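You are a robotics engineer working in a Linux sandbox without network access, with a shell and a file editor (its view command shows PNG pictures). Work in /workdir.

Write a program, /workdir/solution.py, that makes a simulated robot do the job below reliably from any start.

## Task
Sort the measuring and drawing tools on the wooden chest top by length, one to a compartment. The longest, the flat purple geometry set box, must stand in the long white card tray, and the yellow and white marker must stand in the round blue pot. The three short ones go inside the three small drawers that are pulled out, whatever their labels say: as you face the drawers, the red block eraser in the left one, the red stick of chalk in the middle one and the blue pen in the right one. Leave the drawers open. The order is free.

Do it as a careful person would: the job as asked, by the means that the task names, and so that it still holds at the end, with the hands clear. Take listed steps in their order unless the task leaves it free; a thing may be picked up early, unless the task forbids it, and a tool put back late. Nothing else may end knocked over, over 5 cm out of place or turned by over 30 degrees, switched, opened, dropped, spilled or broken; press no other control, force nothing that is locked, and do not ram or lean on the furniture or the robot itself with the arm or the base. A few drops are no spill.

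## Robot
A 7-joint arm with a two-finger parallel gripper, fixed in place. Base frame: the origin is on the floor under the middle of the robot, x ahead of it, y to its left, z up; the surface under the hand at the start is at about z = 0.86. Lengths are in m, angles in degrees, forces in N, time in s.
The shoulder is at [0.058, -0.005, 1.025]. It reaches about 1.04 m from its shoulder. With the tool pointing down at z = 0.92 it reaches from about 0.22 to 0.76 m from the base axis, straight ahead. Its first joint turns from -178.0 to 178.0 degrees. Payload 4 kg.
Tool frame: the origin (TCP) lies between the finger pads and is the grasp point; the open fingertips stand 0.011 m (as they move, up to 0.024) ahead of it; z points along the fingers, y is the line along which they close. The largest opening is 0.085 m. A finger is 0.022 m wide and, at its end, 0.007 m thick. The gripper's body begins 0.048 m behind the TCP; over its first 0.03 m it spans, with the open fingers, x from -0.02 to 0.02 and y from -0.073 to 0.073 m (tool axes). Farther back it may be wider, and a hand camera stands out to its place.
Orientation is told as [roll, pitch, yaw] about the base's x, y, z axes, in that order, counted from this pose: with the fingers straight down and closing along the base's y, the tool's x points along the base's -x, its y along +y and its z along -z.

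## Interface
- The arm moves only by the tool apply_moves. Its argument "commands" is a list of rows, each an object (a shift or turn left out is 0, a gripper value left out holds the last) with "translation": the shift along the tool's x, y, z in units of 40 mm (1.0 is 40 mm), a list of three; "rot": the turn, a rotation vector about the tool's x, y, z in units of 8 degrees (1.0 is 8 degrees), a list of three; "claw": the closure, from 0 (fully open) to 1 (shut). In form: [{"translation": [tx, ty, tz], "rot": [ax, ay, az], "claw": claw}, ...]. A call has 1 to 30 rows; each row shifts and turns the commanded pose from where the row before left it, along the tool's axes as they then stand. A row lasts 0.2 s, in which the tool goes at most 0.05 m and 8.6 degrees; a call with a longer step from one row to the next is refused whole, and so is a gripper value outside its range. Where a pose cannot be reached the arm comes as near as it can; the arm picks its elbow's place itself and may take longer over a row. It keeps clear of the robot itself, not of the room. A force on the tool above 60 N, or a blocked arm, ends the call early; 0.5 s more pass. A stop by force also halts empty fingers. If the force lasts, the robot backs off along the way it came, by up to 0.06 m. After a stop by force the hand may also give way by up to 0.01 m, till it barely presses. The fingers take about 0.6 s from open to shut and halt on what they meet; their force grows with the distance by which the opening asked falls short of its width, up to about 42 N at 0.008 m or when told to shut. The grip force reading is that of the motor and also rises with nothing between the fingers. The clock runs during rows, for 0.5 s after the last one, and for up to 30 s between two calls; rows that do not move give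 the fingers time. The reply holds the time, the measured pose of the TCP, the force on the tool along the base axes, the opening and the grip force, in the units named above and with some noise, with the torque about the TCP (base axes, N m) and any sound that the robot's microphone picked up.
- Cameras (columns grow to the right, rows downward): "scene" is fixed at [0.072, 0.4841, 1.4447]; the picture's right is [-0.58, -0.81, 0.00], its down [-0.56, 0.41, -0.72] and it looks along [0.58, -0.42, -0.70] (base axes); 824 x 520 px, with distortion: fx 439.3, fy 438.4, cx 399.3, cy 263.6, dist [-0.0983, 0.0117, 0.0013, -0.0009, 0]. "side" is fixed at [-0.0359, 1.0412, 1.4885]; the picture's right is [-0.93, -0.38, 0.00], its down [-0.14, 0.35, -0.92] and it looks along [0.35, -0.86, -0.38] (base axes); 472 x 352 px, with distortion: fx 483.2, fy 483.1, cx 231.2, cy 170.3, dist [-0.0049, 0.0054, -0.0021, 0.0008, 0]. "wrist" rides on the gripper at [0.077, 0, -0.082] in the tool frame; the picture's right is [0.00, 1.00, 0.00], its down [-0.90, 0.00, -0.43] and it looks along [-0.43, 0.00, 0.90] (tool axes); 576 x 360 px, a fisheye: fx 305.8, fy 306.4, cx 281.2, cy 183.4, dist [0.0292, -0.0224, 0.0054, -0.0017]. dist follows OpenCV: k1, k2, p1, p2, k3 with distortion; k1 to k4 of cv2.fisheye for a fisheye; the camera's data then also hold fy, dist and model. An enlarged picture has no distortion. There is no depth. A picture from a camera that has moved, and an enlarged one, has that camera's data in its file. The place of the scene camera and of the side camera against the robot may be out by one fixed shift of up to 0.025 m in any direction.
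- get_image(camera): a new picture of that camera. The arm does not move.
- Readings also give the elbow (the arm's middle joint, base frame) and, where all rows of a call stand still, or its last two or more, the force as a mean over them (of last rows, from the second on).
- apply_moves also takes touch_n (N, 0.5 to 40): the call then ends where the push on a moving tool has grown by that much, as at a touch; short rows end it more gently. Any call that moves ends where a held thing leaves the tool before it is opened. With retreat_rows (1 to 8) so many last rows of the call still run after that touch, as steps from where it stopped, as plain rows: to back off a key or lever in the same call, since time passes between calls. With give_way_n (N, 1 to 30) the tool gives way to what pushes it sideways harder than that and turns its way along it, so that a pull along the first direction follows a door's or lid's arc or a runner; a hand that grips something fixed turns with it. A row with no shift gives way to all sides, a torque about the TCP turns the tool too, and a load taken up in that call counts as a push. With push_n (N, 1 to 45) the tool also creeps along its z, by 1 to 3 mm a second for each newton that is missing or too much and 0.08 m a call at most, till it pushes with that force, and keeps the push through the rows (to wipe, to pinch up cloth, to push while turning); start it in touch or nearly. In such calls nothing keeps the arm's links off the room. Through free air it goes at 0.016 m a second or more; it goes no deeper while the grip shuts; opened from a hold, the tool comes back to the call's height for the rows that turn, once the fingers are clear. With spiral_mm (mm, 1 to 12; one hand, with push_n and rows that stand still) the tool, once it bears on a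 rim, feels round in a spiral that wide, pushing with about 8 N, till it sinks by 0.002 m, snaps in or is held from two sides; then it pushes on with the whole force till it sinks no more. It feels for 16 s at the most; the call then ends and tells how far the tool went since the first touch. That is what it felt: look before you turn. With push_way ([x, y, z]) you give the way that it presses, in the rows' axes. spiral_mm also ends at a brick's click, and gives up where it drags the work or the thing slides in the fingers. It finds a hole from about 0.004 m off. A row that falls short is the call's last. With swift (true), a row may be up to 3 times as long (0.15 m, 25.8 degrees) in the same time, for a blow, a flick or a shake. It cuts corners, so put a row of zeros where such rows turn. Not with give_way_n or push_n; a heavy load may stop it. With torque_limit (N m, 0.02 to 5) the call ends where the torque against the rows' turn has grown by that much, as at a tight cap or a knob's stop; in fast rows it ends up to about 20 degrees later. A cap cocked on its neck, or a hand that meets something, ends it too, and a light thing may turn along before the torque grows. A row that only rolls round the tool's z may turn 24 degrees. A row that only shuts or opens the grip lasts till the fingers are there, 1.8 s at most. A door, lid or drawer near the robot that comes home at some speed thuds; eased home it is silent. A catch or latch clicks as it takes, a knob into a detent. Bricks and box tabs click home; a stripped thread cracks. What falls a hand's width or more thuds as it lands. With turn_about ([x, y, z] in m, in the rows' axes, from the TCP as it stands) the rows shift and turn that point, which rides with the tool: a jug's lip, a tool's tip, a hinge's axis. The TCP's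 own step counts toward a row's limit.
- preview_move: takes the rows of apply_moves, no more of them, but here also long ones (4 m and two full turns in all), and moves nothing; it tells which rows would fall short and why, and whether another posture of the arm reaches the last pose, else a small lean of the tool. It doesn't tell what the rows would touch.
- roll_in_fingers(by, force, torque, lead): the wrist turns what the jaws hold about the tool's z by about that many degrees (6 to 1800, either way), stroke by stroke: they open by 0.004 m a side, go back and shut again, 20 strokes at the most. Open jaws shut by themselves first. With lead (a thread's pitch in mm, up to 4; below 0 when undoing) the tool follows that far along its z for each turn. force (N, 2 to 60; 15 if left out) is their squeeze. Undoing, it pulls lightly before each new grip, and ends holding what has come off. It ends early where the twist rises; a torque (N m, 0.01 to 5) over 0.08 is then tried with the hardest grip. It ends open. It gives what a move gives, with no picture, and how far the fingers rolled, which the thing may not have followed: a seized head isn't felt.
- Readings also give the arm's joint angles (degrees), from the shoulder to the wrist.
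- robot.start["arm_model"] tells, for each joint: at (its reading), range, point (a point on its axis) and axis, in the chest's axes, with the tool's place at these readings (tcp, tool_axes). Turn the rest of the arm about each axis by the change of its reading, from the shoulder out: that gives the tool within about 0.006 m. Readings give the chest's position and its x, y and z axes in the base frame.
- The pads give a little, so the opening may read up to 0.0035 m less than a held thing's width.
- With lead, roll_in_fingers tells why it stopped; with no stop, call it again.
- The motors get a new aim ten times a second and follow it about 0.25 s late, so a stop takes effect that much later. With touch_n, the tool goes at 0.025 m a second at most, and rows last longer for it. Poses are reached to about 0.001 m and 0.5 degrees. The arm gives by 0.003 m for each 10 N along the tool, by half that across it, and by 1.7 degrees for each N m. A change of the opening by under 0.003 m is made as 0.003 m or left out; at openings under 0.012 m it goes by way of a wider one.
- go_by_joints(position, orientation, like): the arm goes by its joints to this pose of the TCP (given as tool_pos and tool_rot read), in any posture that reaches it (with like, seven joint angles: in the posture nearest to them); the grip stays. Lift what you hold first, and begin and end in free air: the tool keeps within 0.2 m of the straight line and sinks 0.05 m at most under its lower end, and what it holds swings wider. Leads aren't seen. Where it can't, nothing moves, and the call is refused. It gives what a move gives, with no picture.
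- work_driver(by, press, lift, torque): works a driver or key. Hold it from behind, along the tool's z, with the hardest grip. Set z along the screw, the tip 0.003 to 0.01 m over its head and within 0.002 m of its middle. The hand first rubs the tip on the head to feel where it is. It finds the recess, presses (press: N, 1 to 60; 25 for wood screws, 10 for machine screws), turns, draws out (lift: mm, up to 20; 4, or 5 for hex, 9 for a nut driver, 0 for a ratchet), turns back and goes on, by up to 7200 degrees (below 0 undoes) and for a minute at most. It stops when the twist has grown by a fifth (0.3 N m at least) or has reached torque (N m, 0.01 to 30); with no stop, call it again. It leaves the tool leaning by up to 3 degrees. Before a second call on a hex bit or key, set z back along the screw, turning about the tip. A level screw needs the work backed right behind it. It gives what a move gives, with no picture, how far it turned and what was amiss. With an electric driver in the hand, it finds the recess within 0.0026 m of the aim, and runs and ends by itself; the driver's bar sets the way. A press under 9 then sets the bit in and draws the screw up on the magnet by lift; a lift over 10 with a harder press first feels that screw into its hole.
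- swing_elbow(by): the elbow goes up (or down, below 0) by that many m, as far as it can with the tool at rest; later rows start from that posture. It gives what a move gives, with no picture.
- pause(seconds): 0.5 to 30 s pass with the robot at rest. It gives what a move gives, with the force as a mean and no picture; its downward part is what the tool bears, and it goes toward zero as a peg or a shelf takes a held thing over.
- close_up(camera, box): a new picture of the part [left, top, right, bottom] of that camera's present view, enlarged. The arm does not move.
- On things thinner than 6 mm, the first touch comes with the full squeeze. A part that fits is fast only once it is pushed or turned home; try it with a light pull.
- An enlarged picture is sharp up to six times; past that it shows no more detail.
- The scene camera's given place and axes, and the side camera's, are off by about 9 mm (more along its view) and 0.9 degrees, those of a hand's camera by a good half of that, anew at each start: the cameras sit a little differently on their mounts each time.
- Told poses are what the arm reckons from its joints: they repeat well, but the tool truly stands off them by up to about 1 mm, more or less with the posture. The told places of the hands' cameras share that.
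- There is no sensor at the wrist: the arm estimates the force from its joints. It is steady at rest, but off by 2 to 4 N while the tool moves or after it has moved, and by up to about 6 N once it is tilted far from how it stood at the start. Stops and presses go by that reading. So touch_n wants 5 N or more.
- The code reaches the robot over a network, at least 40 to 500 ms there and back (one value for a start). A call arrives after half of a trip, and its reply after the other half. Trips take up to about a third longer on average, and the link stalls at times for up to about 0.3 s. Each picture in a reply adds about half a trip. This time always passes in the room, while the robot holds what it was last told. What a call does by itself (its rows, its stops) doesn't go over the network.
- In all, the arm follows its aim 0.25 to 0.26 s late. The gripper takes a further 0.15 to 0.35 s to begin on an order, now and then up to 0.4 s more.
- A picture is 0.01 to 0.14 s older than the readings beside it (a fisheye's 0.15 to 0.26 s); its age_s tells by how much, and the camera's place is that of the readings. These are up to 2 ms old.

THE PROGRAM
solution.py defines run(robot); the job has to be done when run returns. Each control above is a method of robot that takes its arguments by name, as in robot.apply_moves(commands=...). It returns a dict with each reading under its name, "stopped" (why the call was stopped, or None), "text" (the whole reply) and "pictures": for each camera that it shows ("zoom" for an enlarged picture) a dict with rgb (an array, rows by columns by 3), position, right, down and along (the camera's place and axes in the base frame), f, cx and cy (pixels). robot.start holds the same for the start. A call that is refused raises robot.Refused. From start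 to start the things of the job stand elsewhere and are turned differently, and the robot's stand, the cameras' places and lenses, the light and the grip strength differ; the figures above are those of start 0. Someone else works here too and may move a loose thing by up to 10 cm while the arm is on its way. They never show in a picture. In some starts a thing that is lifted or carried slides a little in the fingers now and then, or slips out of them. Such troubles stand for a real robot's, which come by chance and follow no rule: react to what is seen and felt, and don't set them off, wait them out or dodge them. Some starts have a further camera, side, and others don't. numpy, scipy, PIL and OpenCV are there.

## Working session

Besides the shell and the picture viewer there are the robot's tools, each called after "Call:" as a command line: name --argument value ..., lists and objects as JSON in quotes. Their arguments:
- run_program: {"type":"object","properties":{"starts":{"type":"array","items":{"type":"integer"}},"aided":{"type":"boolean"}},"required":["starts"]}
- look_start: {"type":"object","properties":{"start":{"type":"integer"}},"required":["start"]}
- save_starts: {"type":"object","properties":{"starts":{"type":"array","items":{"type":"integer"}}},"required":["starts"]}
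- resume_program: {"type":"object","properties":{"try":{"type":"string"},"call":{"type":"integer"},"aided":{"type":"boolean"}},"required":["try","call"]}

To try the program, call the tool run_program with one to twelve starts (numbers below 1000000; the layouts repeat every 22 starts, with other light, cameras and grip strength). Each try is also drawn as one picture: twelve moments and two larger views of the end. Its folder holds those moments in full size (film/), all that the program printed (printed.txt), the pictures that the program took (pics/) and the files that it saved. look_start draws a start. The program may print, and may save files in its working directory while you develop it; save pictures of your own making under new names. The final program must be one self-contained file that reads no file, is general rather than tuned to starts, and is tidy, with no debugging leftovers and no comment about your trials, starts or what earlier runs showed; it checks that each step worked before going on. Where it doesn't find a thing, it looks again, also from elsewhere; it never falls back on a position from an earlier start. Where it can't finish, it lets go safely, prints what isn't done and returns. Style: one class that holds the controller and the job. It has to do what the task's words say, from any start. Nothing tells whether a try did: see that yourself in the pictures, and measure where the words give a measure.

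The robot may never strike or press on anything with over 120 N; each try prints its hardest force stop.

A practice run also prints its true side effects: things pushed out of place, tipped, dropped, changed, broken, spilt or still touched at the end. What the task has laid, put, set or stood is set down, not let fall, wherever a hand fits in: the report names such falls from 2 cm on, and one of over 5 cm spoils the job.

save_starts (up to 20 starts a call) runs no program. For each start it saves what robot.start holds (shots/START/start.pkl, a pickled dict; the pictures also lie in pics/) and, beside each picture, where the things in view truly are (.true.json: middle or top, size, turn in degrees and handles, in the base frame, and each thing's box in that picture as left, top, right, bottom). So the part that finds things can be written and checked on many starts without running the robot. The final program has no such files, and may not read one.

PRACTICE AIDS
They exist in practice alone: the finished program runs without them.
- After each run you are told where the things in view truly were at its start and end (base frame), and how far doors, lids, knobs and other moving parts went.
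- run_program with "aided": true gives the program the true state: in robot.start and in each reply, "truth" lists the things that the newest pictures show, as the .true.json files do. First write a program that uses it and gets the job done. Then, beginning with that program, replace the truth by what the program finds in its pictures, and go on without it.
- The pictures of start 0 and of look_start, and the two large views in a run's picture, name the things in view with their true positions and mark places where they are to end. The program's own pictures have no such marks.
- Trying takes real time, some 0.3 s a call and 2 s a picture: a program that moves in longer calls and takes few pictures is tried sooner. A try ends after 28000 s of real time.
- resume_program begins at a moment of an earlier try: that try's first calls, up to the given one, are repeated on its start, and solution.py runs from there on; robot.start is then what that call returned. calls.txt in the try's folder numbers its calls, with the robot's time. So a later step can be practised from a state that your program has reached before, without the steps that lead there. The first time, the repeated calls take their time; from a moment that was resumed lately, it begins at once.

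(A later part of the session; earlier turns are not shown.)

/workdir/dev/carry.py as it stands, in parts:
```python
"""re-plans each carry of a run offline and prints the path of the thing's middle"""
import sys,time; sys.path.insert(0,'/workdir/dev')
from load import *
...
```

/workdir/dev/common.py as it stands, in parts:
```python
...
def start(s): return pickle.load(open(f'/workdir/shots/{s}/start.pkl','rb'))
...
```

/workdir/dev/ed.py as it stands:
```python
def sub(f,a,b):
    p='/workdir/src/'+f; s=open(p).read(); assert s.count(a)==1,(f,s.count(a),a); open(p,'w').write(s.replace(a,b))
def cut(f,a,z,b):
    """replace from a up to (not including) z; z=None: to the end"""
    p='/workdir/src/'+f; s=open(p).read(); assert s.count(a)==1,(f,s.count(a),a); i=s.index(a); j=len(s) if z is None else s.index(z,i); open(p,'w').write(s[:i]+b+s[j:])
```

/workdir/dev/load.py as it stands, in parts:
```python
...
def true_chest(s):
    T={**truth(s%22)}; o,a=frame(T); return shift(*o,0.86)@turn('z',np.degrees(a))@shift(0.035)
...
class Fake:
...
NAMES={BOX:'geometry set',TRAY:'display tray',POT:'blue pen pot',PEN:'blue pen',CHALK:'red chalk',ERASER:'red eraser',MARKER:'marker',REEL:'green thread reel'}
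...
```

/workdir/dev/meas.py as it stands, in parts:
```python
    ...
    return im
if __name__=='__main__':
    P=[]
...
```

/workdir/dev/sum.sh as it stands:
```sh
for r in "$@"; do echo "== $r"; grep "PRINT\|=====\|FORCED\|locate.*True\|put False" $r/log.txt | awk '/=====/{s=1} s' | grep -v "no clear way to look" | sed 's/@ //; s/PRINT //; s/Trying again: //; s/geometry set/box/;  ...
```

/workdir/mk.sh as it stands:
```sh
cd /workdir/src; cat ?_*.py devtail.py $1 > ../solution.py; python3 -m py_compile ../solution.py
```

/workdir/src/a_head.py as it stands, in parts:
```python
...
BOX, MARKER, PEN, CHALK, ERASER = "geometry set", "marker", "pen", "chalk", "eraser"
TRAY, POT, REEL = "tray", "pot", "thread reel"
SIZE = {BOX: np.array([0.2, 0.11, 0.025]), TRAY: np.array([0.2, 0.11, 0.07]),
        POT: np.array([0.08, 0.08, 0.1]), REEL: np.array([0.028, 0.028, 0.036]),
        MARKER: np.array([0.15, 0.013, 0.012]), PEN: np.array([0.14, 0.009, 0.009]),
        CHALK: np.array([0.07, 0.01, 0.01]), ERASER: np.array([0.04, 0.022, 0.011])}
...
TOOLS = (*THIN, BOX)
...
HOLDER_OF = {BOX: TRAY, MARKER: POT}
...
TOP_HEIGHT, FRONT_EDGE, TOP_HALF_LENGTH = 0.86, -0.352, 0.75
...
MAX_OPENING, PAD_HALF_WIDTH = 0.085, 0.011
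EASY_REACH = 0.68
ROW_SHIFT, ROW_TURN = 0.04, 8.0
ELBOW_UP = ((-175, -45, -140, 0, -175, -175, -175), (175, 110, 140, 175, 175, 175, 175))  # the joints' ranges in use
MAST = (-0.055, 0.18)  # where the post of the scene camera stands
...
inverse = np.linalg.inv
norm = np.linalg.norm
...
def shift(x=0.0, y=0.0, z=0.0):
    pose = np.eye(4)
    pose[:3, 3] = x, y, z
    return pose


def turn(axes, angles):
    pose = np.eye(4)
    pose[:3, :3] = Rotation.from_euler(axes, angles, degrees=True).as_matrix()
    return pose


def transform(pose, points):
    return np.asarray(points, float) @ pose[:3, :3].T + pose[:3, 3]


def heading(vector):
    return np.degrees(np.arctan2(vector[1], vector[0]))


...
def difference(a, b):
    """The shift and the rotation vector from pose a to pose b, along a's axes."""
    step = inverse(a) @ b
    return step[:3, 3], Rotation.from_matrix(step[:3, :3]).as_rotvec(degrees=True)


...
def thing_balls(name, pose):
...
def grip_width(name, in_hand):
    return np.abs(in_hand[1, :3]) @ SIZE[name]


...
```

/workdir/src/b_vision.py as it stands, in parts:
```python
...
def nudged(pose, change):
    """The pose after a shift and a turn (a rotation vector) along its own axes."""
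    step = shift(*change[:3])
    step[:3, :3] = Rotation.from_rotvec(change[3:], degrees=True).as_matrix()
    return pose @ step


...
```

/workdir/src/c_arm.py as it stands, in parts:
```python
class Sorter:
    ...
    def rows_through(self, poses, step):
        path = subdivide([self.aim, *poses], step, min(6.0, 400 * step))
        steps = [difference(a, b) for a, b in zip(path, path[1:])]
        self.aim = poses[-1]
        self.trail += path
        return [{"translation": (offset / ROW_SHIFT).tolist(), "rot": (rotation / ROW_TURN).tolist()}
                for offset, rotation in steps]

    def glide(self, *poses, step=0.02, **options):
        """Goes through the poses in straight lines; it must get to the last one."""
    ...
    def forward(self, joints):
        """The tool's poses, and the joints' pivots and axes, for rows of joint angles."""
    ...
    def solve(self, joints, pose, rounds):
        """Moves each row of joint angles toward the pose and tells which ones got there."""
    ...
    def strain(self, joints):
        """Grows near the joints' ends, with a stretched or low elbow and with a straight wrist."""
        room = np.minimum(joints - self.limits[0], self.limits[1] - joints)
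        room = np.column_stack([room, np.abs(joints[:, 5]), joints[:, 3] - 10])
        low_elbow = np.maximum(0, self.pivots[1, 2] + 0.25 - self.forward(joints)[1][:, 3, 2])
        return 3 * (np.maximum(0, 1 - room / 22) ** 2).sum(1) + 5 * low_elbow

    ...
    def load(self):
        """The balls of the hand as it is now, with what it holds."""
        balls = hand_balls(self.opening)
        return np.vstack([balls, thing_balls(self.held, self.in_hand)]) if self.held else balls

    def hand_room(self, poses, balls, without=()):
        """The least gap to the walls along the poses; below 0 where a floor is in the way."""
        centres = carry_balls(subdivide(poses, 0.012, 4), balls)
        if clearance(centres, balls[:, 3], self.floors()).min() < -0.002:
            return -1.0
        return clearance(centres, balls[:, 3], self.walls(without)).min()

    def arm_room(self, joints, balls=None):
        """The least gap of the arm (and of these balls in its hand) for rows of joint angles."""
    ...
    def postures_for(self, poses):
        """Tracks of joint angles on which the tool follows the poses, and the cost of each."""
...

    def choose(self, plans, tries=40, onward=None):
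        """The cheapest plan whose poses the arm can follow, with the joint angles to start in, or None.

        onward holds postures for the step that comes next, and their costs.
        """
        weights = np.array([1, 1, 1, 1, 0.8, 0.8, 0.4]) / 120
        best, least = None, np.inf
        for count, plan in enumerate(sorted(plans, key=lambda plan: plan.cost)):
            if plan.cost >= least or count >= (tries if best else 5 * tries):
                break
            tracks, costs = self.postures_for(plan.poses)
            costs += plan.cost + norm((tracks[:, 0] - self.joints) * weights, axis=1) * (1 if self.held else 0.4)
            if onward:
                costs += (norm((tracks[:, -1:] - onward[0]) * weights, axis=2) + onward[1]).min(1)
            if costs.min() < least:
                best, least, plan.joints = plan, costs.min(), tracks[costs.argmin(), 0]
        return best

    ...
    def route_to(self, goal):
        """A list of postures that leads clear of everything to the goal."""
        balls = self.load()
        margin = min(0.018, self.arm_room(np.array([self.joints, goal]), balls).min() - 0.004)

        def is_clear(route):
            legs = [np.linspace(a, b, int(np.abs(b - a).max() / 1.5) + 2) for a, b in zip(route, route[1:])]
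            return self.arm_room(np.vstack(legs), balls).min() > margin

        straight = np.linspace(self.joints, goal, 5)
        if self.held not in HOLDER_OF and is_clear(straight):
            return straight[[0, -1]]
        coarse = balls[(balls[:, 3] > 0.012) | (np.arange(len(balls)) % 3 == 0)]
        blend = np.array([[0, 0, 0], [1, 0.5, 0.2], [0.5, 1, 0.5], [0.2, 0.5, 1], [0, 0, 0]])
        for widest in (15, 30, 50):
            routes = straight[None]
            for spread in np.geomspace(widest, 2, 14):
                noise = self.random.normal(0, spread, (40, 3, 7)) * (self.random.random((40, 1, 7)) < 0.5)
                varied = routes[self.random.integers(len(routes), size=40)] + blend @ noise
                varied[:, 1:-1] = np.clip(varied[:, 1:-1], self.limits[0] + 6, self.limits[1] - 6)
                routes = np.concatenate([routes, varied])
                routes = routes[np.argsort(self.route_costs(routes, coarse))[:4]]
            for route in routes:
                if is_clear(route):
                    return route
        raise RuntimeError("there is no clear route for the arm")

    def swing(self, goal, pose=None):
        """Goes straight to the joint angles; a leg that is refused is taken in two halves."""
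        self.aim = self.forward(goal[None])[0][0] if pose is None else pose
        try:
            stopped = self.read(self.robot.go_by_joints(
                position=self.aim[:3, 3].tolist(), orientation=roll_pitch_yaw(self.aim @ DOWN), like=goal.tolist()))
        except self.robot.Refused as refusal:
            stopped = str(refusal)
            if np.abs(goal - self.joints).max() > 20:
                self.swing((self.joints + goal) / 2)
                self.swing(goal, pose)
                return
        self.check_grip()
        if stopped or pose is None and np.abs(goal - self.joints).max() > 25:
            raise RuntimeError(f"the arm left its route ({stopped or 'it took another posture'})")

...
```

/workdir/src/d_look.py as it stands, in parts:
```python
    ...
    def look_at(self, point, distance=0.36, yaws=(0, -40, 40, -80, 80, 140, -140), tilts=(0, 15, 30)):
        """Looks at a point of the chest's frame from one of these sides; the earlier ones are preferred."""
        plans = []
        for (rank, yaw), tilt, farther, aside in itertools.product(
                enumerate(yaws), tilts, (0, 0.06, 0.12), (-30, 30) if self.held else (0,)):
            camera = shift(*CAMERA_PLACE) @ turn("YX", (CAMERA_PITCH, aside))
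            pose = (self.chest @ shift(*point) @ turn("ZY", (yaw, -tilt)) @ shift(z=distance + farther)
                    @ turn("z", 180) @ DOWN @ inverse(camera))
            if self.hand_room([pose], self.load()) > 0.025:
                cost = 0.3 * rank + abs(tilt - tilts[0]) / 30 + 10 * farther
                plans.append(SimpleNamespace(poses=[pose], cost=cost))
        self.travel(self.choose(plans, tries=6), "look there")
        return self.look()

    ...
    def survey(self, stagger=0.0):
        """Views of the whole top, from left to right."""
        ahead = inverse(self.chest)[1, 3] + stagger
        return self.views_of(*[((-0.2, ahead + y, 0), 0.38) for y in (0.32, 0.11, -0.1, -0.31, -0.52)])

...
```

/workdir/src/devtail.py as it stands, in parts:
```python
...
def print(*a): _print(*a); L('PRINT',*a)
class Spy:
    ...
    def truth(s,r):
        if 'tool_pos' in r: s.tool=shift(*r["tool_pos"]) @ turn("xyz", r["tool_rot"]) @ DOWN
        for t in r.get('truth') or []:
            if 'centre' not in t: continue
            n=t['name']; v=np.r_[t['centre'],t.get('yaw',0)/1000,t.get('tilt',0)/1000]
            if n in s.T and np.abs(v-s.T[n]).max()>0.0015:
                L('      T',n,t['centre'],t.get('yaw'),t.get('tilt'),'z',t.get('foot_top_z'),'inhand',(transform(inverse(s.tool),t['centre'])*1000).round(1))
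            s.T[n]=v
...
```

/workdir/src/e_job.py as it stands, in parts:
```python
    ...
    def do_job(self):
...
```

```bash
cd /workdir/dev; python3 - <<'EOF'
from ed import *
cut('c_arm.py','    def choose(','    def swing(','''    def choose(self, plans, tries=40, onward=None, limit=np.inf):
        """The cheapest plan whose poses the arm can follow, with the joint angles to start in, or None.

        onward holds postures for the step that comes next, and their costs.
        """
        weights = np.array([1, 1, 1, 1, 0.8, 0.8, 0.4]) / 120
        best = None
        for count, plan in enumerate(sorted(plans, key=lambda plan: plan.cost)):
            if plan.cost >= limit or count >= (tries if best else 5 * tries):
                break
            tracks, costs = self.postures_for(plan.poses)
            costs += plan.cost + norm((tracks[:, 0] - self.joints) * weights, axis=1) * (1 if self.held else 0.5)
            if onward:
                costs += (norm((tracks[:, -1:] - onward[0]) * weights, axis=2) + onward[1]).min(1)
            for index in np.argsort(costs)[:12]:
                if costs[index] < limit:
                    detour = 2.5 * (self.arm_room(np.linspace(self.joints, tracks[index, 0], 12)).min() < 0.004)
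                    if costs[index] + detour < limit:
                        best, limit, plan.joints = plan, costs[index] + detour, tracks[index, 0]
        return best

    def route_costs(self, routes, balls):
        """Routes should be short and clear, and keep what is held low, well over the top and within reach."""
        count = len(routes)
        joints = np.linspace(routes[:, :-1], routes[:, 1:], 7, endpoint=False, axis=2).reshape(count, -1, 7)
        joints = np.concatenate([joints, routes[:, -1:]], 1).reshape(-1, 7)
        room = self.arm_room(joints, balls).reshape(count, -1)
        poses = self.forward(joints)[0].reshape(count, -1, 4, 4) @ (self.in_hand if self.held else np.eye(4))
        costs = norm(np.diff(poses[..., 3], axis=1), axis=2).sum(1)
        costs += norm(np.abs(np.diff(routes, axis=1)).max(2), axis=1) / 150
        costs += 8 * np.maximum(0, 0.035 - room).sum(1)
        costs += 0.1 * self.strain(routes[:, 1:-1].reshape(-1, 7)).reshape(count, -1).sum(1)
        if self.held:
            x, _, z = np.moveaxis(transform(inverse(self.chest), poses[..., :3, 3]), 2, 0)
            topple = 0.08 * np.abs(poses[..., :3, 2] @ self.chest[:3, 0]) * (self.held == BOX)
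            costs += 20 * np.maximum(0, FRONT_EDGE + 0.05 + 0.6 * z + topple - x).mean(1)
            costs += 20 * np.maximum(0, norm(poses[..., :2, 3], axis=2) - EASY_REACH).mean(1)
            costs += 8 * np.maximum(0, z - 0.12).mean(1)
        return costs

    def route_to(self, goal):
        """A list of postures that leads clear of everything to the goal."""
        balls = self.load()
        margin = min(0.018, self.arm_room(np.array([self.joints, goal]), balls).min() - 0.004)

        def is_clear(route):
            legs = [np.linspace(a, b, int(np.abs(b - a).max() / 1.5) + 2) for a, b in zip(route, route[1:])]
            return self.arm_room(np.vstack(legs), balls).min() > margin

        straight = np.linspace(self.joints, goal, 5)
        if self.held not in HOLDER_OF and is_clear(straight):
            return straight[[0, -1]]
        level, raised = straight.copy(), straight.copy()
        way = np.concatenate(difference(self.tool, self.forward(goal[None])[0][0]))
        for index in (1, 2, 3):
            level[index] = self.solve(straight[index, None], nudged(self.tool, way * index / 4), 20)[0]
        raised[1:-1, [1, 3]] = 15, 55
        coarse = balls[(balls[:, 3] > 0.013) | (balls[:, 3] == 0) | (np.arange(len(balls)) % 3 == 0)]
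        blend = np.array([[0, 0, 0], [1, 0.5, 0.2], [0.5, 1, 0.5], [0.2, 0.5, 1], [0, 0, 0]])

        def improved(route, widest):
            routes = route[None]
            for spread in np.geomspace(widest, 2, 14):
                noise = self.random.normal(0, spread, (40, 3, 7)) * (self.random.random((40, 1, 7)) < 0.5)
                varied = routes[self.random.integers(len(routes), size=40)] + blend @ noise
                varied[:, 1:-1] = np.clip(varied[:, 1:-1], self.limits[0] + 6, self.limits[1] - 6)
                routes = np.concatenate([routes, varied])
                routes = routes[np.argsort(self.route_costs(routes, coarse))[:4]]
            return routes

        for drafts, widest in (((straight, level), 12), ((raised,), 15), ((straight, raised), 40)):
            routes = np.concatenate([improved(draft, widest) for draft in drafts])
            for route in routes[np.argsort(self.route_costs(routes, coarse))]:
                if is_clear(route):
                    return route
        raise RuntimeError("there is no clear route for the arm")

''')
sub('d_look.py','self.choose(plans, tries=6)','self.choose(plans, tries=6, limit=5.5)')
sub('a_head.py','(-175, -45,','(-175, -38,')
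sub('a_head.py','EASY_REACH = 0.68','EASY_REACH = 0.72')
EOF
cat > kin.py <<'EOF'
"""kinematic dry run of the whole job with perfect perception: kin.py jitter starts..."""
import sys,time; sys.path.insert(0,'/workdir/dev')
import load
from load import *
class K(Sorter):
    def setj(s,j): s.joints=j.copy(); s.tool=s.forward(j[None])[0][0]
    def send(s,rows,**k):
        p=s.tool
        for r in rows:
            if 'claw' in r: s.opening=(1-r['claw'])*MAX_OPENING
            else: p=nudged(p,np.r_[np.array(r['translation'])*ROW_SHIFT,np.array(r['rot'])*ROW_TURN]); s.setj(s.solve(s.joints[None],p,5)[0][0])
    def feel(s,pose,**k): s.glide(shift(z=0.014)@pose); return True
    def grips(s,name): s.opening=grip_width(name,s.in_hand); return True
    def swing(s,goal,pose=None):
        J=np.linspace(s.joints,goal,8); P=inverse(s.chest)@s.forward(J)[0]; s.top=max(s.top,P[:,2,3].max()); s.way+=np.abs(goal-s.joints).max()
        if s.held in HOLDER_OF: s.path.setdefault(s.held,[]).extend((P@s.in_hand)[:,:3,3])
        s.setj(goal); s.aim=s.tool
    def look(s): return 1
    def box_slide(s,v): return 0
    def confirm(s,name): return s.things[name]
    def locate(s,name,views):
        if len(views)>=2: s.unsure.discard(name)
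        return len(views)>=2
    def let_go(s):
        n=s.held; super().let_go(); p=s.things[n]
        if abs(p[2,0])<0.5 and n!=BOX: s.things[n]=shift(p[0,3],p[1,3],0.86+SIZE[n][2]/2)@turn('z',heading(p[:3,0]))
    def lay_aside(s): MSG.append('aside '+s.held); return super().lay_aside()
    def find_chest(s): return s.survey()
def setup(s,jit=0,cls=K):
    S=cls(Fake(start(s%40))); S.chest=true_chest(s%40); T={**truth(s%40%22),**truth(s%40)}; S.top=S.way=0; S.path={}; rng=np.random.default_rng(s)
    for m,k in NAMES.items():
        if k in T: S.things[m]=shift(*T[k]['centre'])@turn('z',T[k]['yaw']+(0 if m==TRAY else -90)); S.things[m][2,3]=0.86+SIZE[m][2]/2
    for m in (TOOLS if jit else ()):
        for _ in range(30):
            a=rng.uniform(0,6.3); p=shift(jit*np.cos(a),jit*np.sin(a))@S.things.get(m,np.eye(4)); c=(inverse(S.chest)@p)[:3,3]
            if S.hand_room([S.things.get(m,p),p],thing_balls(m,np.eye(4)),(m,))>0.005 and c[0]>FRONT_EDGE+0.02: S.things[m]=p; break
    return S
if __name__=='__main__':
  for s in map(int,sys.argv[2:]):
    MSG=[]; load.print=lambda m: MSG.append(m.replace('Skipping a look: there is no clear way to look there.','L').replace('Trying again: ','').replace('there is no clear ','no '))
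    S=setup(s,float(sys.argv[1])); t=time.time(); load.ATTEMPTS=4; load.ROUNDS=1
    if not {*TOOLS,POT,TRAY}<=set(S.things): print(s,'incomplete'); continue
    S.do_job(); o=''
    for n,P in S.path.items(): P=np.array(P); o+=' %s risk%.0f z%.0f'%(n[:3],100*np.maximum(0,FRONT_EDGE+0.05+0.6*P[:,2]-P[:,0]).mean(),100*P[:,2].max())
    print(s,'%.0fs top%.2f way%.0f'%(time.time()-t,S.top,S.way),o,' '.join(f'{m}x{MSG.count(m)}' for m in dict.fromkeys(MSG)),flush=True)
EOF
cd ..; sh mk.sh; export OMP_NUM_THREADS=1 OPENBLAS_NUM_THREADS=1; python3 dev/kin.py 0 $(seq 0 10) > /tmp/k1 2>&1 & python3 dev/kin.py 0 $(seq 11 21) > /tmp/k2 2>&1; wait; cat /tmp/k1 /tmp/k2
```

```text
Still running in the background as job /tmp/bash_jobs.1000/e1e767f2336c (pid 4069).
```

```bash
cat /tmp/bash_jobs.1000/e1e767f2336c/rc 2>/dev/null; echo ---; cat /tmp/k1 | cut -c1-220 | tail -50; echo ---; cat /tmp/k2 | cut -c1-220 | tail -50; wc /workdir/src/*.py
```

```text
---
0 53s top0.36 way4349  mar risk0 z21 geo risk0 z22 aside penx1
1 41s top0.43 way3751  mar risk0 z21 geo risk0 z25 Lx1
2 58s top0.41 way3981  mar risk1 z20 geo risk0 z21 aside eraserx1 Lx1
3 43s top0.44 way3741  mar risk0 z20 geo risk0 z27 Lx1
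4 49s top0.36 way4200  mar risk1 z22 geo risk0 z26 aside eraserx1 Lx1
5 44s top0.34 way3629  mar risk0 z22 geo risk0 z23 Lx1
6 49s top0.41 way3876  mar risk1 z23 geo risk0 z26 Lx2
7 47s top0.42 way3813  mar risk0 z22 geo risk1 z24 
8 40s top0.35 way3521  mar risk0 z22 geo risk0 z25 Lx1
9 40s top0.45 way4103  mar risk0 z22 geo risk1 z26 aside penx1 Lx2
10 49s top0.45 way4655  mar risk0 z20 geo risk1 z28 aside penx1 Lx1
---
11 49s top0.34 way3262  mar risk0 z20 geo risk0 z22 Lx2 Skipping a look: no route for the arm.x1
12 47s top0.39 way3557  mar risk1 z22 geo risk0 z21 Lx1
13 44s top0.68 way3387  mar risk0 z20 geo risk0 z22 Lx1
14 58s top0.35 way3918  mar risk1 z20 geo risk1 z24 aside chalkx1 Lx1
15 45s top0.35 way3504  mar risk1 z21 geo risk0 z25 Lx2 Skipping a look: no route for the arm.x1
16 75s top0.52 way4148  mar risk1 z20 geo risk0 z24 aside eraserx1 Lx2 Skipping a look: no route for the arm.x1
17 42s top0.36 way3501  mar risk0 z22 geo risk0 z24 Lx1
18 68s top0.36 way3936  mar risk1 z20 geo risk1 z22 aside penx1 Lx1 Skipping a look: no route for the arm.x1
19 48s top0.42 way3949  mar risk0 z21 geo risk1 z28 aside penx1 Lx1
20 62s top0.39 way3569  mar risk2 z22 geo risk0 z23 Lx1 Skipping a look: no route for the arm.x1
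  246  1566 10905 /workdir/src/a_head.py
  320  1903 15406 /workdir/src/b_vision.py
  329  1979 17847 /workdir/src/c_arm.py
  244  1522 13355 /workdir/src/d_look.py
   56   276  3903 /workdir/src/devtail.py
  300  1745 15799 /workdir/src/e_job.py
   55   106  2761 /workdir/src/t1.py
   48   290  4026 /workdir/src/t2.py
    9    22   534 /workdir/src/t3.py
   10    20   375 /workdir/src/t4.py
   11    29   588 /workdir/src/t5.py
   21    95  1164 /workdir/src/t6.py
 1649  9553 86663 total
```

```bash
cd /workdir; cat src/a_head.py
```

```text
"""Sorts five measuring and drawing tools into a tray, a pot and three open drawers.

Poses are 4 x 4 matrices in the base frame; lengths are in m and angles in degrees.
A thing's frame lies at its middle, with x along its length and z up as it rests.
The chest's frame lies on its top, at the foot of the drawer wall and in the middle
of the three open drawers: x points into the wall, y to the left and z up.
"""
import itertools
from types import SimpleNamespace

import cv2
import numpy as np
from scipy import ndimage
from scipy.optimize import least_squares, minimize
from scipy.spatial.transform import Rotation

BOX, MARKER, PEN, CHALK, ERASER = "geometry set", "marker", "pen", "chalk", "eraser"
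TRAY, POT, REEL = "tray", "pot", "thread reel"
SIZE = {BOX: np.array([0.2, 0.11, 0.025]), TRAY: np.array([0.2, 0.11, 0.07]),
        POT: np.array([0.08, 0.08, 0.1]), REEL: np.array([0.028, 0.028, 0.036]),
        MARKER: np.array([0.15, 0.013, 0.012]), PEN: np.array([0.14, 0.009, 0.009]),
        CHALK: np.array([0.07, 0.01, 0.01]), ERASER: np.array([0.04, 0.022, 0.011])}
COLOUR = {BOX: "purple", MARKER: "yellow", PEN: "blue", CHALK: "red", ERASER: "red",
          TRAY: "grey", POT: "blue", REEL: "green"}
THIN = (ERASER, CHALK, PEN, MARKER)
TOOLS = (*THIN, BOX)
DRAWER_OF = {ERASER: 1, CHALK: 0, PEN: -1}  # columns to the left of the middle drawer
HOLDER_OF = {BOX: TRAY, MARKER: POT}
HOLDER_FLOOR, HOLDER_WALL = 0.004, 0.005
SQUEEZE = {BOX: 0.004, MARKER: 0.008, PEN: 0.007, CHALK: 0.005, ERASER: 0.017}  # firm, but not crushing
PEN_BODY = 0.13  # its length less the point
OVERHANG = 0.038  # how far the box must stand out over the edge for a finger to get under it
PULL_OPENING = 0.06  # the spread of the fingertips that slide it there
ATTEMPTS, ROUNDS = 7, 3

# The furniture, in the chest's frame.
TOP_HEIGHT, FRONT_EDGE, TOP_HALF_LENGTH = 0.86, -0.352, 0.75
COLUMN, ROW, FIRST_SHELF = 0.125, 0.075, 0.0025
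DRAWER_FRONT, DRAWER_BACK, DRAWER_WIDTH = -0.12, 0.043, 0.1
DRAWER_FLOOR, DRAWER_RIM, DRAWER_PLATE = 0.01, 0.074, 0.007
HANDLE_REACH = 0.019

# The robot.
MAX_OPENING, PAD_HALF_WIDTH = 0.085, 0.011
EASY_REACH = 0.72
ROW_SHIFT, ROW_TURN = 0.04, 8.0
ELBOW_UP = ((-175, -38, -140, 0, -175, -175, -175), (175, 110, 140, 175, 175, 175, 175))  # the joints' ranges in use
MAST = (-0.055, 0.18)  # where the post of the scene camera stands
CAMERA_PLACE, CAMERA_PITCH = (0.077, 0.0, -0.082), -25.5
DOWN = np.diag([-1.0, 1.0, -1.0, 1.0])

CORNERS = np.array(list(itertools.product((-0.5, 0.5), repeat=3)))
inverse = np.linalg.inv
norm = np.linalg.norm


# ---------------------------------------------------------------- geometry

def shift(x=0.0, y=0.0, z=0.0):
    pose = np.eye(4)
    pose[:3, 3] = x, y, z
    return pose


def turn(axes, angles):
    pose = np.eye(4)
    pose[:3, :3] = Rotation.from_euler(axes, angles, degrees=True).as_matrix()
    return pose


def transform(pose, points):
    return np.asarray(points, float) @ pose[:3, :3].T + pose[:3, 3]


def heading(vector):
    return np.degrees(np.arctan2(vector[1], vector[0]))


def roll_pitch_yaw(pose):
    yaw = heading(pose[:3, 0])
    rest = turn("z", -yaw) @ pose
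    return [float(angle) for angle in (heading((rest[1, 1], -rest[1, 2])), heading((rest[0, 0], -rest[2, 0])), yaw)]


def difference(a, b):
    """The shift and the rotation vector from pose a to pose b, along a's axes."""
    step = inverse(a) @ b
    return step[:3, 3], Rotation.from_matrix(step[:3, :3]).as_rotvec(degrees=True)


def subdivide(poses, length, angle):
    """The path through the poses, in steps of at most that length and angle."""
    path = [poses[0]]
    for a, b in zip(poses, poses[1:]):
        offset, rotation = difference(a, b)
        count = int(np.ceil(max(norm(offset) / length, norm(rotation) / angle, 1e-6)))
        for part in np.arange(1, count + 1) / count:
            step = shift(*(offset * part))
            step[:3, :3] = Rotation.from_rotvec(rotation * part, degrees=True).as_matrix()
            path.append(a @ step)
    return path


def lowest(name, pose):
    return transform(pose, CORNERS * SIZE[name])[:, 2].min()


def solid(pose, size, radius=0.0, wall=None):
    """A cuboid; radius rounds its upright edges and wall makes a tube of it."""
    return SimpleNamespace(into=inverse(pose), half=np.asarray(size) / 2, radius=radius, wall=wall)


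def slab(frame, xs, ys, zs, wall=None):
    spans = np.array([xs, ys, zs])
    return solid(frame @ shift(*spans.mean(1)), spans[:, 1] - spans[:, 0], wall=wall)


def outside(a, b):
    """The signed distance from the overlap of two shapes that cross at right angles."""
    return np.hypot(np.maximum(a, 0), np.maximum(b, 0)) + np.minimum(np.maximum(a, b), 0)


def clearance(centres, radii, solids):
    """The least gap between each set of balls and the solids."""
    least = np.full(centres.shape[:-2], np.inf)
    for body in solids:
        gap = np.abs(transform(body.into, centres)) - body.half
        flat = outside(gap[..., 0] + body.radius, gap[..., 1] + body.radius) - body.radius
        if body.wall:
            flat = np.abs(flat + body.wall / 2) - body.wall / 2
        least = np.minimum(least, (outside(flat, gap[..., 2]) - radii).min(-1))
    return least


def carry_balls(poses, balls):
    poses = np.asarray(poses)
    return balls[:, :3] @ poses[:, :3, :3].transpose(0, 2, 1) + poses[:, None, :3, 3]


def tip_reach(opening):
    """How far the fingertips stand ahead of the TCP."""
    return np.sqrt(0.057 ** 2 - (opening / 2 - 0.0063) ** 2) - 0.033


def hand_balls(opening):
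    """Balls (x, y, z, radius) that fill the hand and its cameras, in the tool frame."""
    pad, tip = opening / 2, tip_reach(opening)
    swing = np.radians(39 - 46 * opening / MAX_OPENING)
    knuckle = (0.031 + 0.03 * np.cos(swing), -0.0855 + 0.03 * np.sin(swing))
    outer, inner = (pad + 0.023, tip - 0.054), (pad + 0.008, tip - 0.045)
    links = [((0.0075, pad + 0.0035, tip - 0.0035, 0.0035), (0.005, pad + 0.007, tip - 0.036, 0.007), 6),
             ((0.006, *inner, 0.008), (0.006, *outer, 0.009), 3),
             ((0.007, *outer, 0.009), (0.007, *knuckle, 0.009), 4),
             ((0.012, *inner, 0.008), (0.012, 0.013, -0.075, 0.008), 5),
             ((0.0, 0.008, -0.068, 0.02), (0.0, 0.024, -0.068, 0.02), 2),
             ((0.012, 0.018, -0.09, 0.022), (0.012, 0.018, -0.09, 0.022), 1)]
    quarter = np.vstack([np.linspace(*link) for link in links])
    body = [(0, 0, z, 0.041) for z in (-0.115, -0.145, -0.18, -0.215, -0.25)]
    plug = [(-0.049, y, z, 0.013) for y in (-0.01, 0.01) for z in (-0.099, -0.113, -0.127)]
    camera = [(0.083, y, -0.1, 0.021) for y in (-0.012, 0.012)] + [(0.055, 0, -0.12, 0.018)]
    module = [(0.06, y, -0.152, 0.021) for y in (-0.033, 0, 0.033)]
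    mirrored = [quarter * (x, y, 1, 1) for x in (-1, 1) for y in (-1, 1)]
    return np.unique(np.vstack(mirrored + [body, plug, camera, module]), axis=0)


def thing_balls(name, pose):
    size = SIZE[name]
    radius = size[2] / 2
    grids = [np.linspace(radius - side / 2, side / 2 - radius, round(side / size[2])) for side in size]
    balls = [(*point, radius) for point in transform(pose, list(itertools.product(*grids)))]
    if name in (BOX, ERASER):
        balls += [(*point, 0.0) for point in transform(pose, CORNERS * size)]
    return np.array(balls)


def along(point, direction):
    """The pose at the point whose x points that way and whose y is level."""
    rise = heading((norm(direction[:2]), direction[2]))
    return shift(*point) @ turn("ZY", (heading(direction), -rise))


def poised(name, frame, yaw, pitch):
    """The thing's pose, so turned, with its lowest point at the frame's height; the box is on edge."""
    stance = turn("ZYX", (yaw, pitch, 90 if name == BOX else 0))
    return frame @ shift(z=-lowest(name, stance)) @ stance


def tightness(room):
    """The cost of passing with so little room."""
    return 3 * max(0.0, 1 - room / 0.015) ** 2


def grip_width(name, in_hand):
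    return np.abs(in_hand[1, :3]) @ SIZE[name]


def pinch(name, offset, tilt, cost, skew=0):
    """A grip on a thin thing, with the fingertips just over its underside.

    A grip holds the tool's pose in the thing's frame, the gap that the thing needs between
    the fingers, and its pose in the tool frame once they have shut. Skewed pads turn the
    thing into line as they shut; at a right angle they take it by its ends.
    """
    length, width, height = SIZE[name]
    lean, twist = np.radians([abs(tilt), abs(skew)])
    depth = (height / 2 - 0.001 - PAD_HALF_WIDTH * np.sin(lean)) / np.cos(lean)
    tool = turn("y", -tilt) @ DOWN @ shift(z=depth - tip_reach(length if skew == 90 else width))
    if skew == 90:
        pose = turn("z", skew) @ shift(offset) @ tool
        return SimpleNamespace(pose=pose, gap=length, in_hand=inverse(pose), cost=cost)
    return SimpleNamespace(pose=shift(offset) @ turn("z", skew) @ tool, in_hand=inverse(shift(offset) @ tool),
                           gap=(width + 2 * PAD_HALF_WIDTH * np.sin(twist)) / np.cos(twist), cost=cost)


def edge_grip(x, y, angle, cost):
    """A grip on the box, with the pads on its two faces at (x, y)."""
    pose = shift(x, y) @ turn("ZX", (-angle, 90)) @ shift(z=-0.01)
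    return SimpleNamespace(pose=pose, gap=SIZE[BOX][2], in_hand=inverse(pose), cost=cost)


def good_grips(name):
    """Grips with which the thing can go straight into its compartment, the best one first."""
    if name == BOX:
        return [edge_grip(0.04, 0.037, angle, angle / 20) for angle in (0, 12, 25)]
    offsets, tilts = {ERASER: ((0,), (12, 4, 20, 30)),
                      CHALK: ((0, -0.012), (12, 4, 20, 30)),
                      PEN: ((-0.01, -0.02, -0.03, 0), (32, 26, 20, 15)),
                      MARKER: ((-0.04, -0.05), (30, 40, 20, 10, 0))}[name]
    return [pinch(name, offset, tilt, 20 * abs(offset - offsets[0]) + abs(tilt - tilts[0]) / 15)
            for offset in offsets for tilt in tilts]


def other_grips(name):
    """Grips for a thing that is hard to get at; it may have to be laid aside and taken anew."""
    if name == BOX:
        sides = [(x, 0.037, angle) for x in (0.02, 0.05, 0.08) for angle in (-20, 0, 20, 40)]
        ends = [(0.082, y, angle) for y in (0, 0.035) for angle in (60, 90, 120)]
        return [edge_grip(*spot, 2 + 10 * spot[0]) for spot in sides + ends]
    length = SIZE[name][0]
    grips = [pinch(name, part * length, tilt, 2 + 3 * abs(part) + abs(tilt - 15) / 30 + abs(skew) / 60, skew)
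             for part in np.linspace(-0.39, 0.39, 7) for tilt in (-30, -15, 0, 15, 30, 45, 60)
             for skew in ((0,) if name == ERASER or tilt > 30 else (0, -30, 30, -50, 50))]
    if length < MAX_OPENING:
        grips += [pinch(name, offset, tilt, 2 + 100 * abs(offset) + abs(tilt) / 40, 90)
                  for offset in (0, -0.005, 0.005) for tilt in range(-45, 46, 15)]
    return grips
```

```bash
cd /workdir; cat src/b_vision.py
```

```text
# ---------------------------------------------------------------- pictures

def hue_saturation_value(rgb):
    smooth = cv2.GaussianBlur(rgb.astype(np.float32) / 255, (0, 0), 0.8)
    return cv2.split(cv2.cvtColor(smooth, cv2.COLOR_RGB2HSV))


def white_balance(rgb):
    """The gains that give the wood in the picture its usual colour."""
    hue, saturation, value = hue_saturation_value(rgb)
    wood = (np.abs(hue - 32) < 10) & (np.abs(saturation - 0.5) < 0.16) & (value > 0.15)
    if wood.sum() < 2000:
        return np.ones(3)
    return np.array([105, 80, 52]) / np.median(rgb[wood], axis=0)


def colour_masks(rgb):
    hue, saturation, value = hue_saturation_value(rgb)
    bands = {"red": (338, 374, 0.52), "wood": (17, 42, 0.3), "yellow": (40, 66, 0.62),
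             "green": (80, 165, 0.38), "blue": (195, 238, 0.25), "navy": (195, 228, 0.25),
             "purple": (248, 325, 0.11)}
    masks = {colour: ((hue - low) % 360 < high - low) & (saturation > least) & (saturation * value > 0.03)
             for colour, (low, high, least) in bands.items()}
    masks["wood"] &= ~masks["yellow"]
    masks["grey"] = (saturation <= 0.3) & (value > 0.05) & ~masks["purple"]
    masks["dark"] = value <= 0.05
    return masks


def make_view(picture, gains):
    """The picture without distortion, as colour masks, with its camera's pose and lens."""
    height, width = picture["rgb"].shape[:2]
    focal, distortion = picture["f"], np.array(picture.get("dist", np.zeros(5)), float)
    lens = np.array([[focal, 0, picture["cx"]], [0, picture.get("fy", focal), picture["cy"]], [0, 0, 1]])
    fisheye = picture.get("model") == "fisheye"
    size = (int(width * 1.5), int(height * 1.55)) if fisheye else (width, height)
    ideal = np.array([[focal, 0, size[0] / 2], [0, focal, size[1] / 2], [0, 0, 1]])
    maps = (cv2.fisheye if fisheye else cv2).initUndistortRectifyMap(
        lens, distortion, np.eye(3), ideal, size, cv2.CV_32FC1)
    rgb = cv2.remap(picture["rgb"], *maps, cv2.INTER_LINEAR, borderMode=cv2.BORDER_REPLICATE) * gains
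    valid = (maps[0] > 0) & (maps[0] < width - 1) & (maps[1] > 0) & (maps[1] < height - 1)
    told = shift(*picture["position"])
    told[:3, :3] = np.column_stack([picture["right"], picture["down"], picture["along"]])
    masks = {colour: mask & valid for colour, mask in colour_masks(rgb).items()}
    return SimpleNamespace(told=told, pose=told, focal=focal, centre=ideal[:2, 2], rgb=rgb,
                           masks=masks, valid=valid, sums={})


def project(view, points):
    local = (points - view.pose[:3, 3]) @ view.pose[:3, :3]
    return view.centre + view.focal * local[..., :2] / np.maximum(local[..., 2:], 0.005)


def sample(view, image, points):
    """The image's values where the points appear; 0 outside it."""
    pixels = project(view, points)
    return ndimage.map_coordinates(image, [pixels[..., 1], pixels[..., 0]], order=0)


def on_plane(view, pixels, frame, axis, level):
    """Where the pixels' rays meet the plane at that level of the frame's axis, in that frame."""
    camera = inverse(frame) @ view.pose
    rays = ((pixels - view.centre) / view.focal) @ camera[:3, :2].T + camera[:3, 2]
    reach = (level - camera[axis, 3]) / (rays[..., axis] + 1e-9)
    return camera[:3, 3] + rays * np.where(reach > 0, reach, 1e3)[..., None]


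def pixels_of(mask, most=None):
    pixels = np.argwhere(mask)[:, ::-1].astype(float)
    return pixels[::len(pixels) // most + 1] if most else pixels


def nudged(pose, change):
    """The pose after a shift and a turn (a rotation vector) along its own axes."""
    step = shift(*change[:3])
    step[:3, :3] = Rotation.from_rotvec(change[3:], degrees=True).as_matrix()
    return pose @ step


def share(mask, size):
    """The mask's share of the square round each pixel."""
    return cv2.blur(mask.astype(np.float32), (size, size))


def frame_pixels(view, most):
    """Pixels of the thin blue lines between the grey fronts of the small drawers."""
    masks = view.masks
    return pixels_of(masks["navy"] & (share(masks["grey"], 21) > 0.4) & (share(masks["wood"], 21) < 0.03), most)


def rough_wall(views):
    """A frame at the foot of the wall on which the blue lines form the drawers' grid."""
    yaws, distances = np.arange(-100, 101, 1.0), np.arange(0.42, 0.95, 0.006)
    scores = np.zeros((len(yaws), len(distances)))
    for view in views:
        pixels = frame_pixels(view, 500)
        for row, yaw in enumerate(yaws):
            points = on_plane(view, pixels, shift(z=TOP_HEIGHT) @ turn("z", yaw), 0, distances[:, None])
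            y, z = points[..., 1].astype(np.float32), points[..., 2].astype(np.float32)
            on_wall = (np.abs(y) < 1) & (z > 0) & (z < 0.7)
            for phase in (y / COLUMN, z / ROW):
                waves = [np.hypot(*[(wave(2 * np.pi * rate * phase) * on_wall).sum(1) for wave in (np.cos, np.sin)])
                         for rate in (1, 2, 0.5, 1.5)]
                scores[row] += waves[0] + waves[1] - waves[2] - waves[3]
    row, column = np.unravel_index(scores.argmax(), scores.shape)
    return turn("z", yaws[row]) @ shift(distances[column], 0, TOP_HEIGHT)


def outline(view, points):
    """The corners of the points' convex outline in the view."""
    pixels = np.clip(project(view, points), -1e4, 1e4)
    return cv2.convexHull(pixels.astype(np.float32))[:, 0]


def off_grid(values, pitch):
    return (values + pitch / 2) % pitch - pitch / 2


def fit_wall(views, wall):
    """The wall's frame, at the middle of a column, and the hand camera's mounting error."""
    pixels = [frame_pixels(view, 2500) for view in views]
    spread = np.array([0.03, 0.1, 3, 0.004, 0.004, 0.004, 0.5, 0.5, 0.5])

    def unpack(values):
        values = values * spread
        return wall @ shift(*values[:2]) @ turn("z", values[2]), nudged(np.eye(4), values[3:])

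    def misses(values):
        frame, mounting = unpack(values)
        result = []
        for view, found in zip(views, pixels):
            view.pose = view.told @ mounting
            _, y, z = on_plane(view, found, frame, 0, DRAWER_PLATE / 2).T
            across, up = off_grid(y - COLUMN / 2, COLUMN), off_grid(z - FIRST_SHELF, ROW)
            result.append(np.where(np.abs(across) < np.abs(up), across, up))
        return np.concatenate(result)

    for index, view in enumerate(views):
        points = transform(wall, on_plane(view, pixels[index], wall, 0, 0))
        pixels[index] = pixels[index][norm(points - view.pose[:3, 3], axis=1) < 0.55]
    guesses = [np.r_[x, y, yaw, np.zeros(6)] / spread for x in np.arange(-0.015, 0.016, 0.005)
               for y in np.arange(-COLUMN / 2, COLUMN / 2, 0.005) for yaw in (-1.5, 0, 1.5)]
    values = min(guesses, key=lambda guess: np.minimum(np.abs(misses(guess)), 0.015).mean())
    for scale in (0.012, 0.008):
        values = least_squares(lambda v: np.r_[misses(v), np.tile(v, 100) * 0.002], values,
                               loss="arctan", f_scale=scale).x
    fits = np.mean(np.abs(misses(values)) < 0.005) > 0.75
    return unpack(values) if fits else None


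def open_drawers(views, wall):
    """The chest's frame, from the three neighbouring fronts that stand out over the wood."""
    columns = np.arange(-5, 6) * COLUMN

    def wood_share(xs, ys, z):
        points = np.array([[(x, column + y, z) for x in xs for y in ys] for column in columns])
        points = transform(wall, points)
        wood = sum(sample(view, view.masks["wood"] & view.valid, points).sum(1) for view in views)
        seen = sum(sample(view, view.valid, points).sum(1) for view in views)
        return (wood + 1) / (seen + 2)

    beside_handle = (-0.045, -0.03, 0.03, 0.045)
    fronts = (wood_share((DRAWER_FRONT - 0.012, DRAWER_FRONT - 0.02), beside_handle, 0.005)
              - wood_share((DRAWER_FRONT + 0.006, DRAWER_FRONT + 0.012), beside_handle, 0.005))
    bodies = 1 - wood_share((-0.09, -0.06, -0.03), (-0.04, 0, 0.04), DRAWER_FLOOR)
    scores = np.convolve(fronts + bodies / 2, np.ones(3) / 3, "same")
    return wall @ shift(y=columns[scores.argmax()]) if scores.max() > 0.9 else None


def hull_points(name):
    """Points whose convex hull is the thing's shape, in its own frame."""
    size = np.r_[PEN_BODY, SIZE[name][1:]] if name == PEN else SIZE[name]
    if name in (BOX, TRAY, ERASER):
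        return CORNERS * size
    angles = np.linspace(0, 2 * np.pi, 16, endpoint=False)
    drum = np.array([(np.cos(angle), np.sin(angle), end) for angle in angles for end in (-1, 1)]) / 2
    return (drum if name in (POT, REEL) else drum[:, ::-1]) * size


def own_mask(name, view):
    """The pixels that could belong to the thing."""
    masks = view.masks
    if name not in masks:
        own = masks[COLOUR[name]]
        if name in (PEN, MARKER):  # narrow pale patches that join its colour are its caps or its gloss
            width = int(0.025 * view.focal / np.clip(view.pose[2, 3] - TOP_HEIGHT, 0.1, 0.23))
            foreign = np.any([masks[colour] for colour in ("wood", "dark", "red", "yellow", "green", "blue")], axis=0)
            broad = cv2.morphologyEx((own | ~foreign).astype(np.uint8), cv2.MORPH_OPEN, np.ones((width, width)))
            own = ndimage.binary_propagation(own, mask=own | (~foreign & (broad == 0)))
        elif name in (BOX, POT):
            own = ndimage.binary_fill_holes(ndimage.binary_opening(own, iterations=2))
        masks[name] = own
    return masks[name]


def running_sum(image):
    """Sums along the rows, from which sum_inside reads."""
    return np.pad(cv2.GaussianBlur(image.astype(np.float32), (0, 0), 1.0), 1).cumsum(1)


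def sum_inside(polygon, sums):
    """The sum of an image over a convex polygon, given its running sum."""
    top, bottom = np.clip([polygon[:, 1].min(), polygon[:, 1].max()], -1, len(sums))
    count = int(bottom - top) + 1
    rows = (top + (np.arange(count) + 0.5) * (bottom - top) / count)[:, None]
    (x0, y0), (x1, y1) = polygon.T, np.roll(polygon, 1, axis=0).T
    crossings = x0 + (rows - y0) * (x1 - x0) / (y1 - y0 + 1e-9)
    crossed = (rows - y0) * (rows - y1) < 0
    left = np.where(crossed, crossings, 1e4).min(1)
    right = np.maximum(left, np.where(crossed, crossings, -1e4).max(1))
    ends = ndimage.map_coordinates(sums, [np.tile(rows[:, 0], 2) + 1, np.r_[left, right] + 0.5],
                                   order=1, mode="nearest")
    return (ends[count:] - ends[:count]).sum() * (bottom - top) / count


def support(name, view, points):
    """How much of the outline is filled by the thing's colour, less what speaks against it."""
    if name not in view.sums:
        against = np.where(view.masks["wood"], 1.0, 0.0 if name == TRAY else 0.4) * view.valid
        view.sums[name] = running_sum(np.where(own_mask(name, view), 1.0, -against))
    return sum_inside(outline(view, points), view.sums[name])


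def stencil(view, points, grow=0):
    """The mask of the points' outline, grown by that many pixels."""
    image = np.zeros(view.valid.shape, np.uint8)
    polygon = outline(view, points).round().astype(np.int32)
    cv2.fillConvexPoly(image, polygon, 1)
    if grow:
        cv2.polylines(image, [polygon], True, int(grow > 0), 2 * abs(grow) - 1)
    return image > 0


def likeness(name, view, points):
    """Near 1 where the thing's colour fills the whole outline and ends with it."""
    inner = stencil(view, points, -1)
    ring = stencil(view, points, 7) & ~stencil(view, points, 3)
    own = own_mask(name, view)
    if inner.sum() < 20:
        return 0.0
    in_view = min(1.0, stencil(view, points).sum() / cv2.contourArea(outline(view, points)))
    return own[inner].mean() * in_view - own[ring].sum() / max(ring.sum(), 1)


def fit_pose(name, views, posed, steps, stiffness=0.0):
    """The best-supported pose among posed(values); steps is the scale of the values."""
    shape, values = hull_points(name), np.zeros(len(steps))

    def cost(values):
        points = transform(posed(values * steps), shape)
        return stiffness * values @ values - sum(support(name, view, points) for view in views)

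    for size in (1.0, -0.5):
        simplex = values + np.vstack([np.zeros(len(steps)), size * np.eye(len(steps))])
        values = minimize(cost, values, method="Nelder-Mead",
                          options={"initial_simplex": simplex, "xatol": 0.02, "fatol": 0.5}).x
    return posed(values * steps)


def fit_level(name, views, pose, stiffness=0.0):
    """Fits a pose by shifting and turning it on the level."""
    def posed(values):
        return shift(*pose[:3, 3]) @ shift(*values[:2]) @ turn("z", values[2]) @ shift(*-pose[:3, 3]) @ pose
    return fit_pose(name, views, posed, np.array([0.006, 0.006, 6]), stiffness)


def blobs(mask, least):
    """The pixels of the mask's biggest patches."""
    _, labels, stats, _ = cv2.connectedComponentsWithStats(mask.astype(np.uint8))
    order = 1 + np.argsort(-stats[1:, cv2.CC_STAT_AREA])[:8]
    return [pixels_of(labels == index, 1500) for index in order if stats[index, cv2.CC_STAT_AREA] >= least]


def is_absent(name, view, pose):
    """Whether the view shows bare wood where the thing should be."""
    small = name in THIN or name == REEL
    points = transform(pose, hull_points(name) * (1 if small else 1 - 0.012 / SIZE[name]))
    depths = transform(inverse(view.pose), points)[:, 2]
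    if depths.min() < 0.02 or depths.min() > 0.6:
        return False
    inner = stencil(view, points, -2) & view.valid
    if small and inner.sum() < 0.25 * cv2.contourArea(outline(view, points)):
        return False
    return (view.masks["wood"] & inner).sum() > max(80, inner.sum() * (0.7 if small else 0.06))


def sightings(name, view):
    """For each patch of the thing's colour, two planes through it; their normals grow as it narrows."""
    for pixels in blobs(own_mask(name, view), 1500 if name == BOX else 60)[:4]:
        rays = np.column_stack([pixels - view.centre, np.full(len(pixels), view.focal)]) @ view.pose[:3, :3].T
        _, spreads, axes = np.linalg.svd(rays / norm(rays, axis=1, keepdims=True), full_matrices=False)
        normals = axes[1:] * spreads[0] / spreads[1:, None]
        yield np.column_stack([normals, normals @ view.pose[:3, 3]])


def triangulate(name, views):
    """Poses in which a long thing would cover a patch of its colour in each of two views."""
    for first, second in itertools.combinations([list(sightings(name, view)) for view in views], 2):
        for planes in map(np.vstack, itertools.product(first, second)):
            point = np.linalg.lstsq(planes[:, :3], planes[:, 3], rcond=None)[0]
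            if norm(planes[:, :3] @ point - planes[:, 3]) < 0.6:
                yield along(point, np.cross(planes[1, :3], planes[3, :3]))


def fit_freely(name, views, pose):
    """Fits a pose by shifting and turning it in all directions."""
    return fit_pose(name, views, lambda values: nudged(pose, values), np.repeat([0.008, 8], 3))


def barcode_down(views, pose):
    """The box's pose with its x pointing away from the white barcode label, if that shows."""
    label = np.array([(x, y, SIZE[BOX][2] / 2) for x in (0.045, 0.06, 0.075) for y in (-0.025, 0, 0.025)])
    if pose[2, 2] < 0:
        pose = pose @ turn("x", 180)

    def whiteness(pose):
        return sum(sample(view, view.masks["grey"] & view.valid, transform(pose, label)).sum() for view in views)

    return min(pose, pose @ turn("z", 180), key=whiteness)
```

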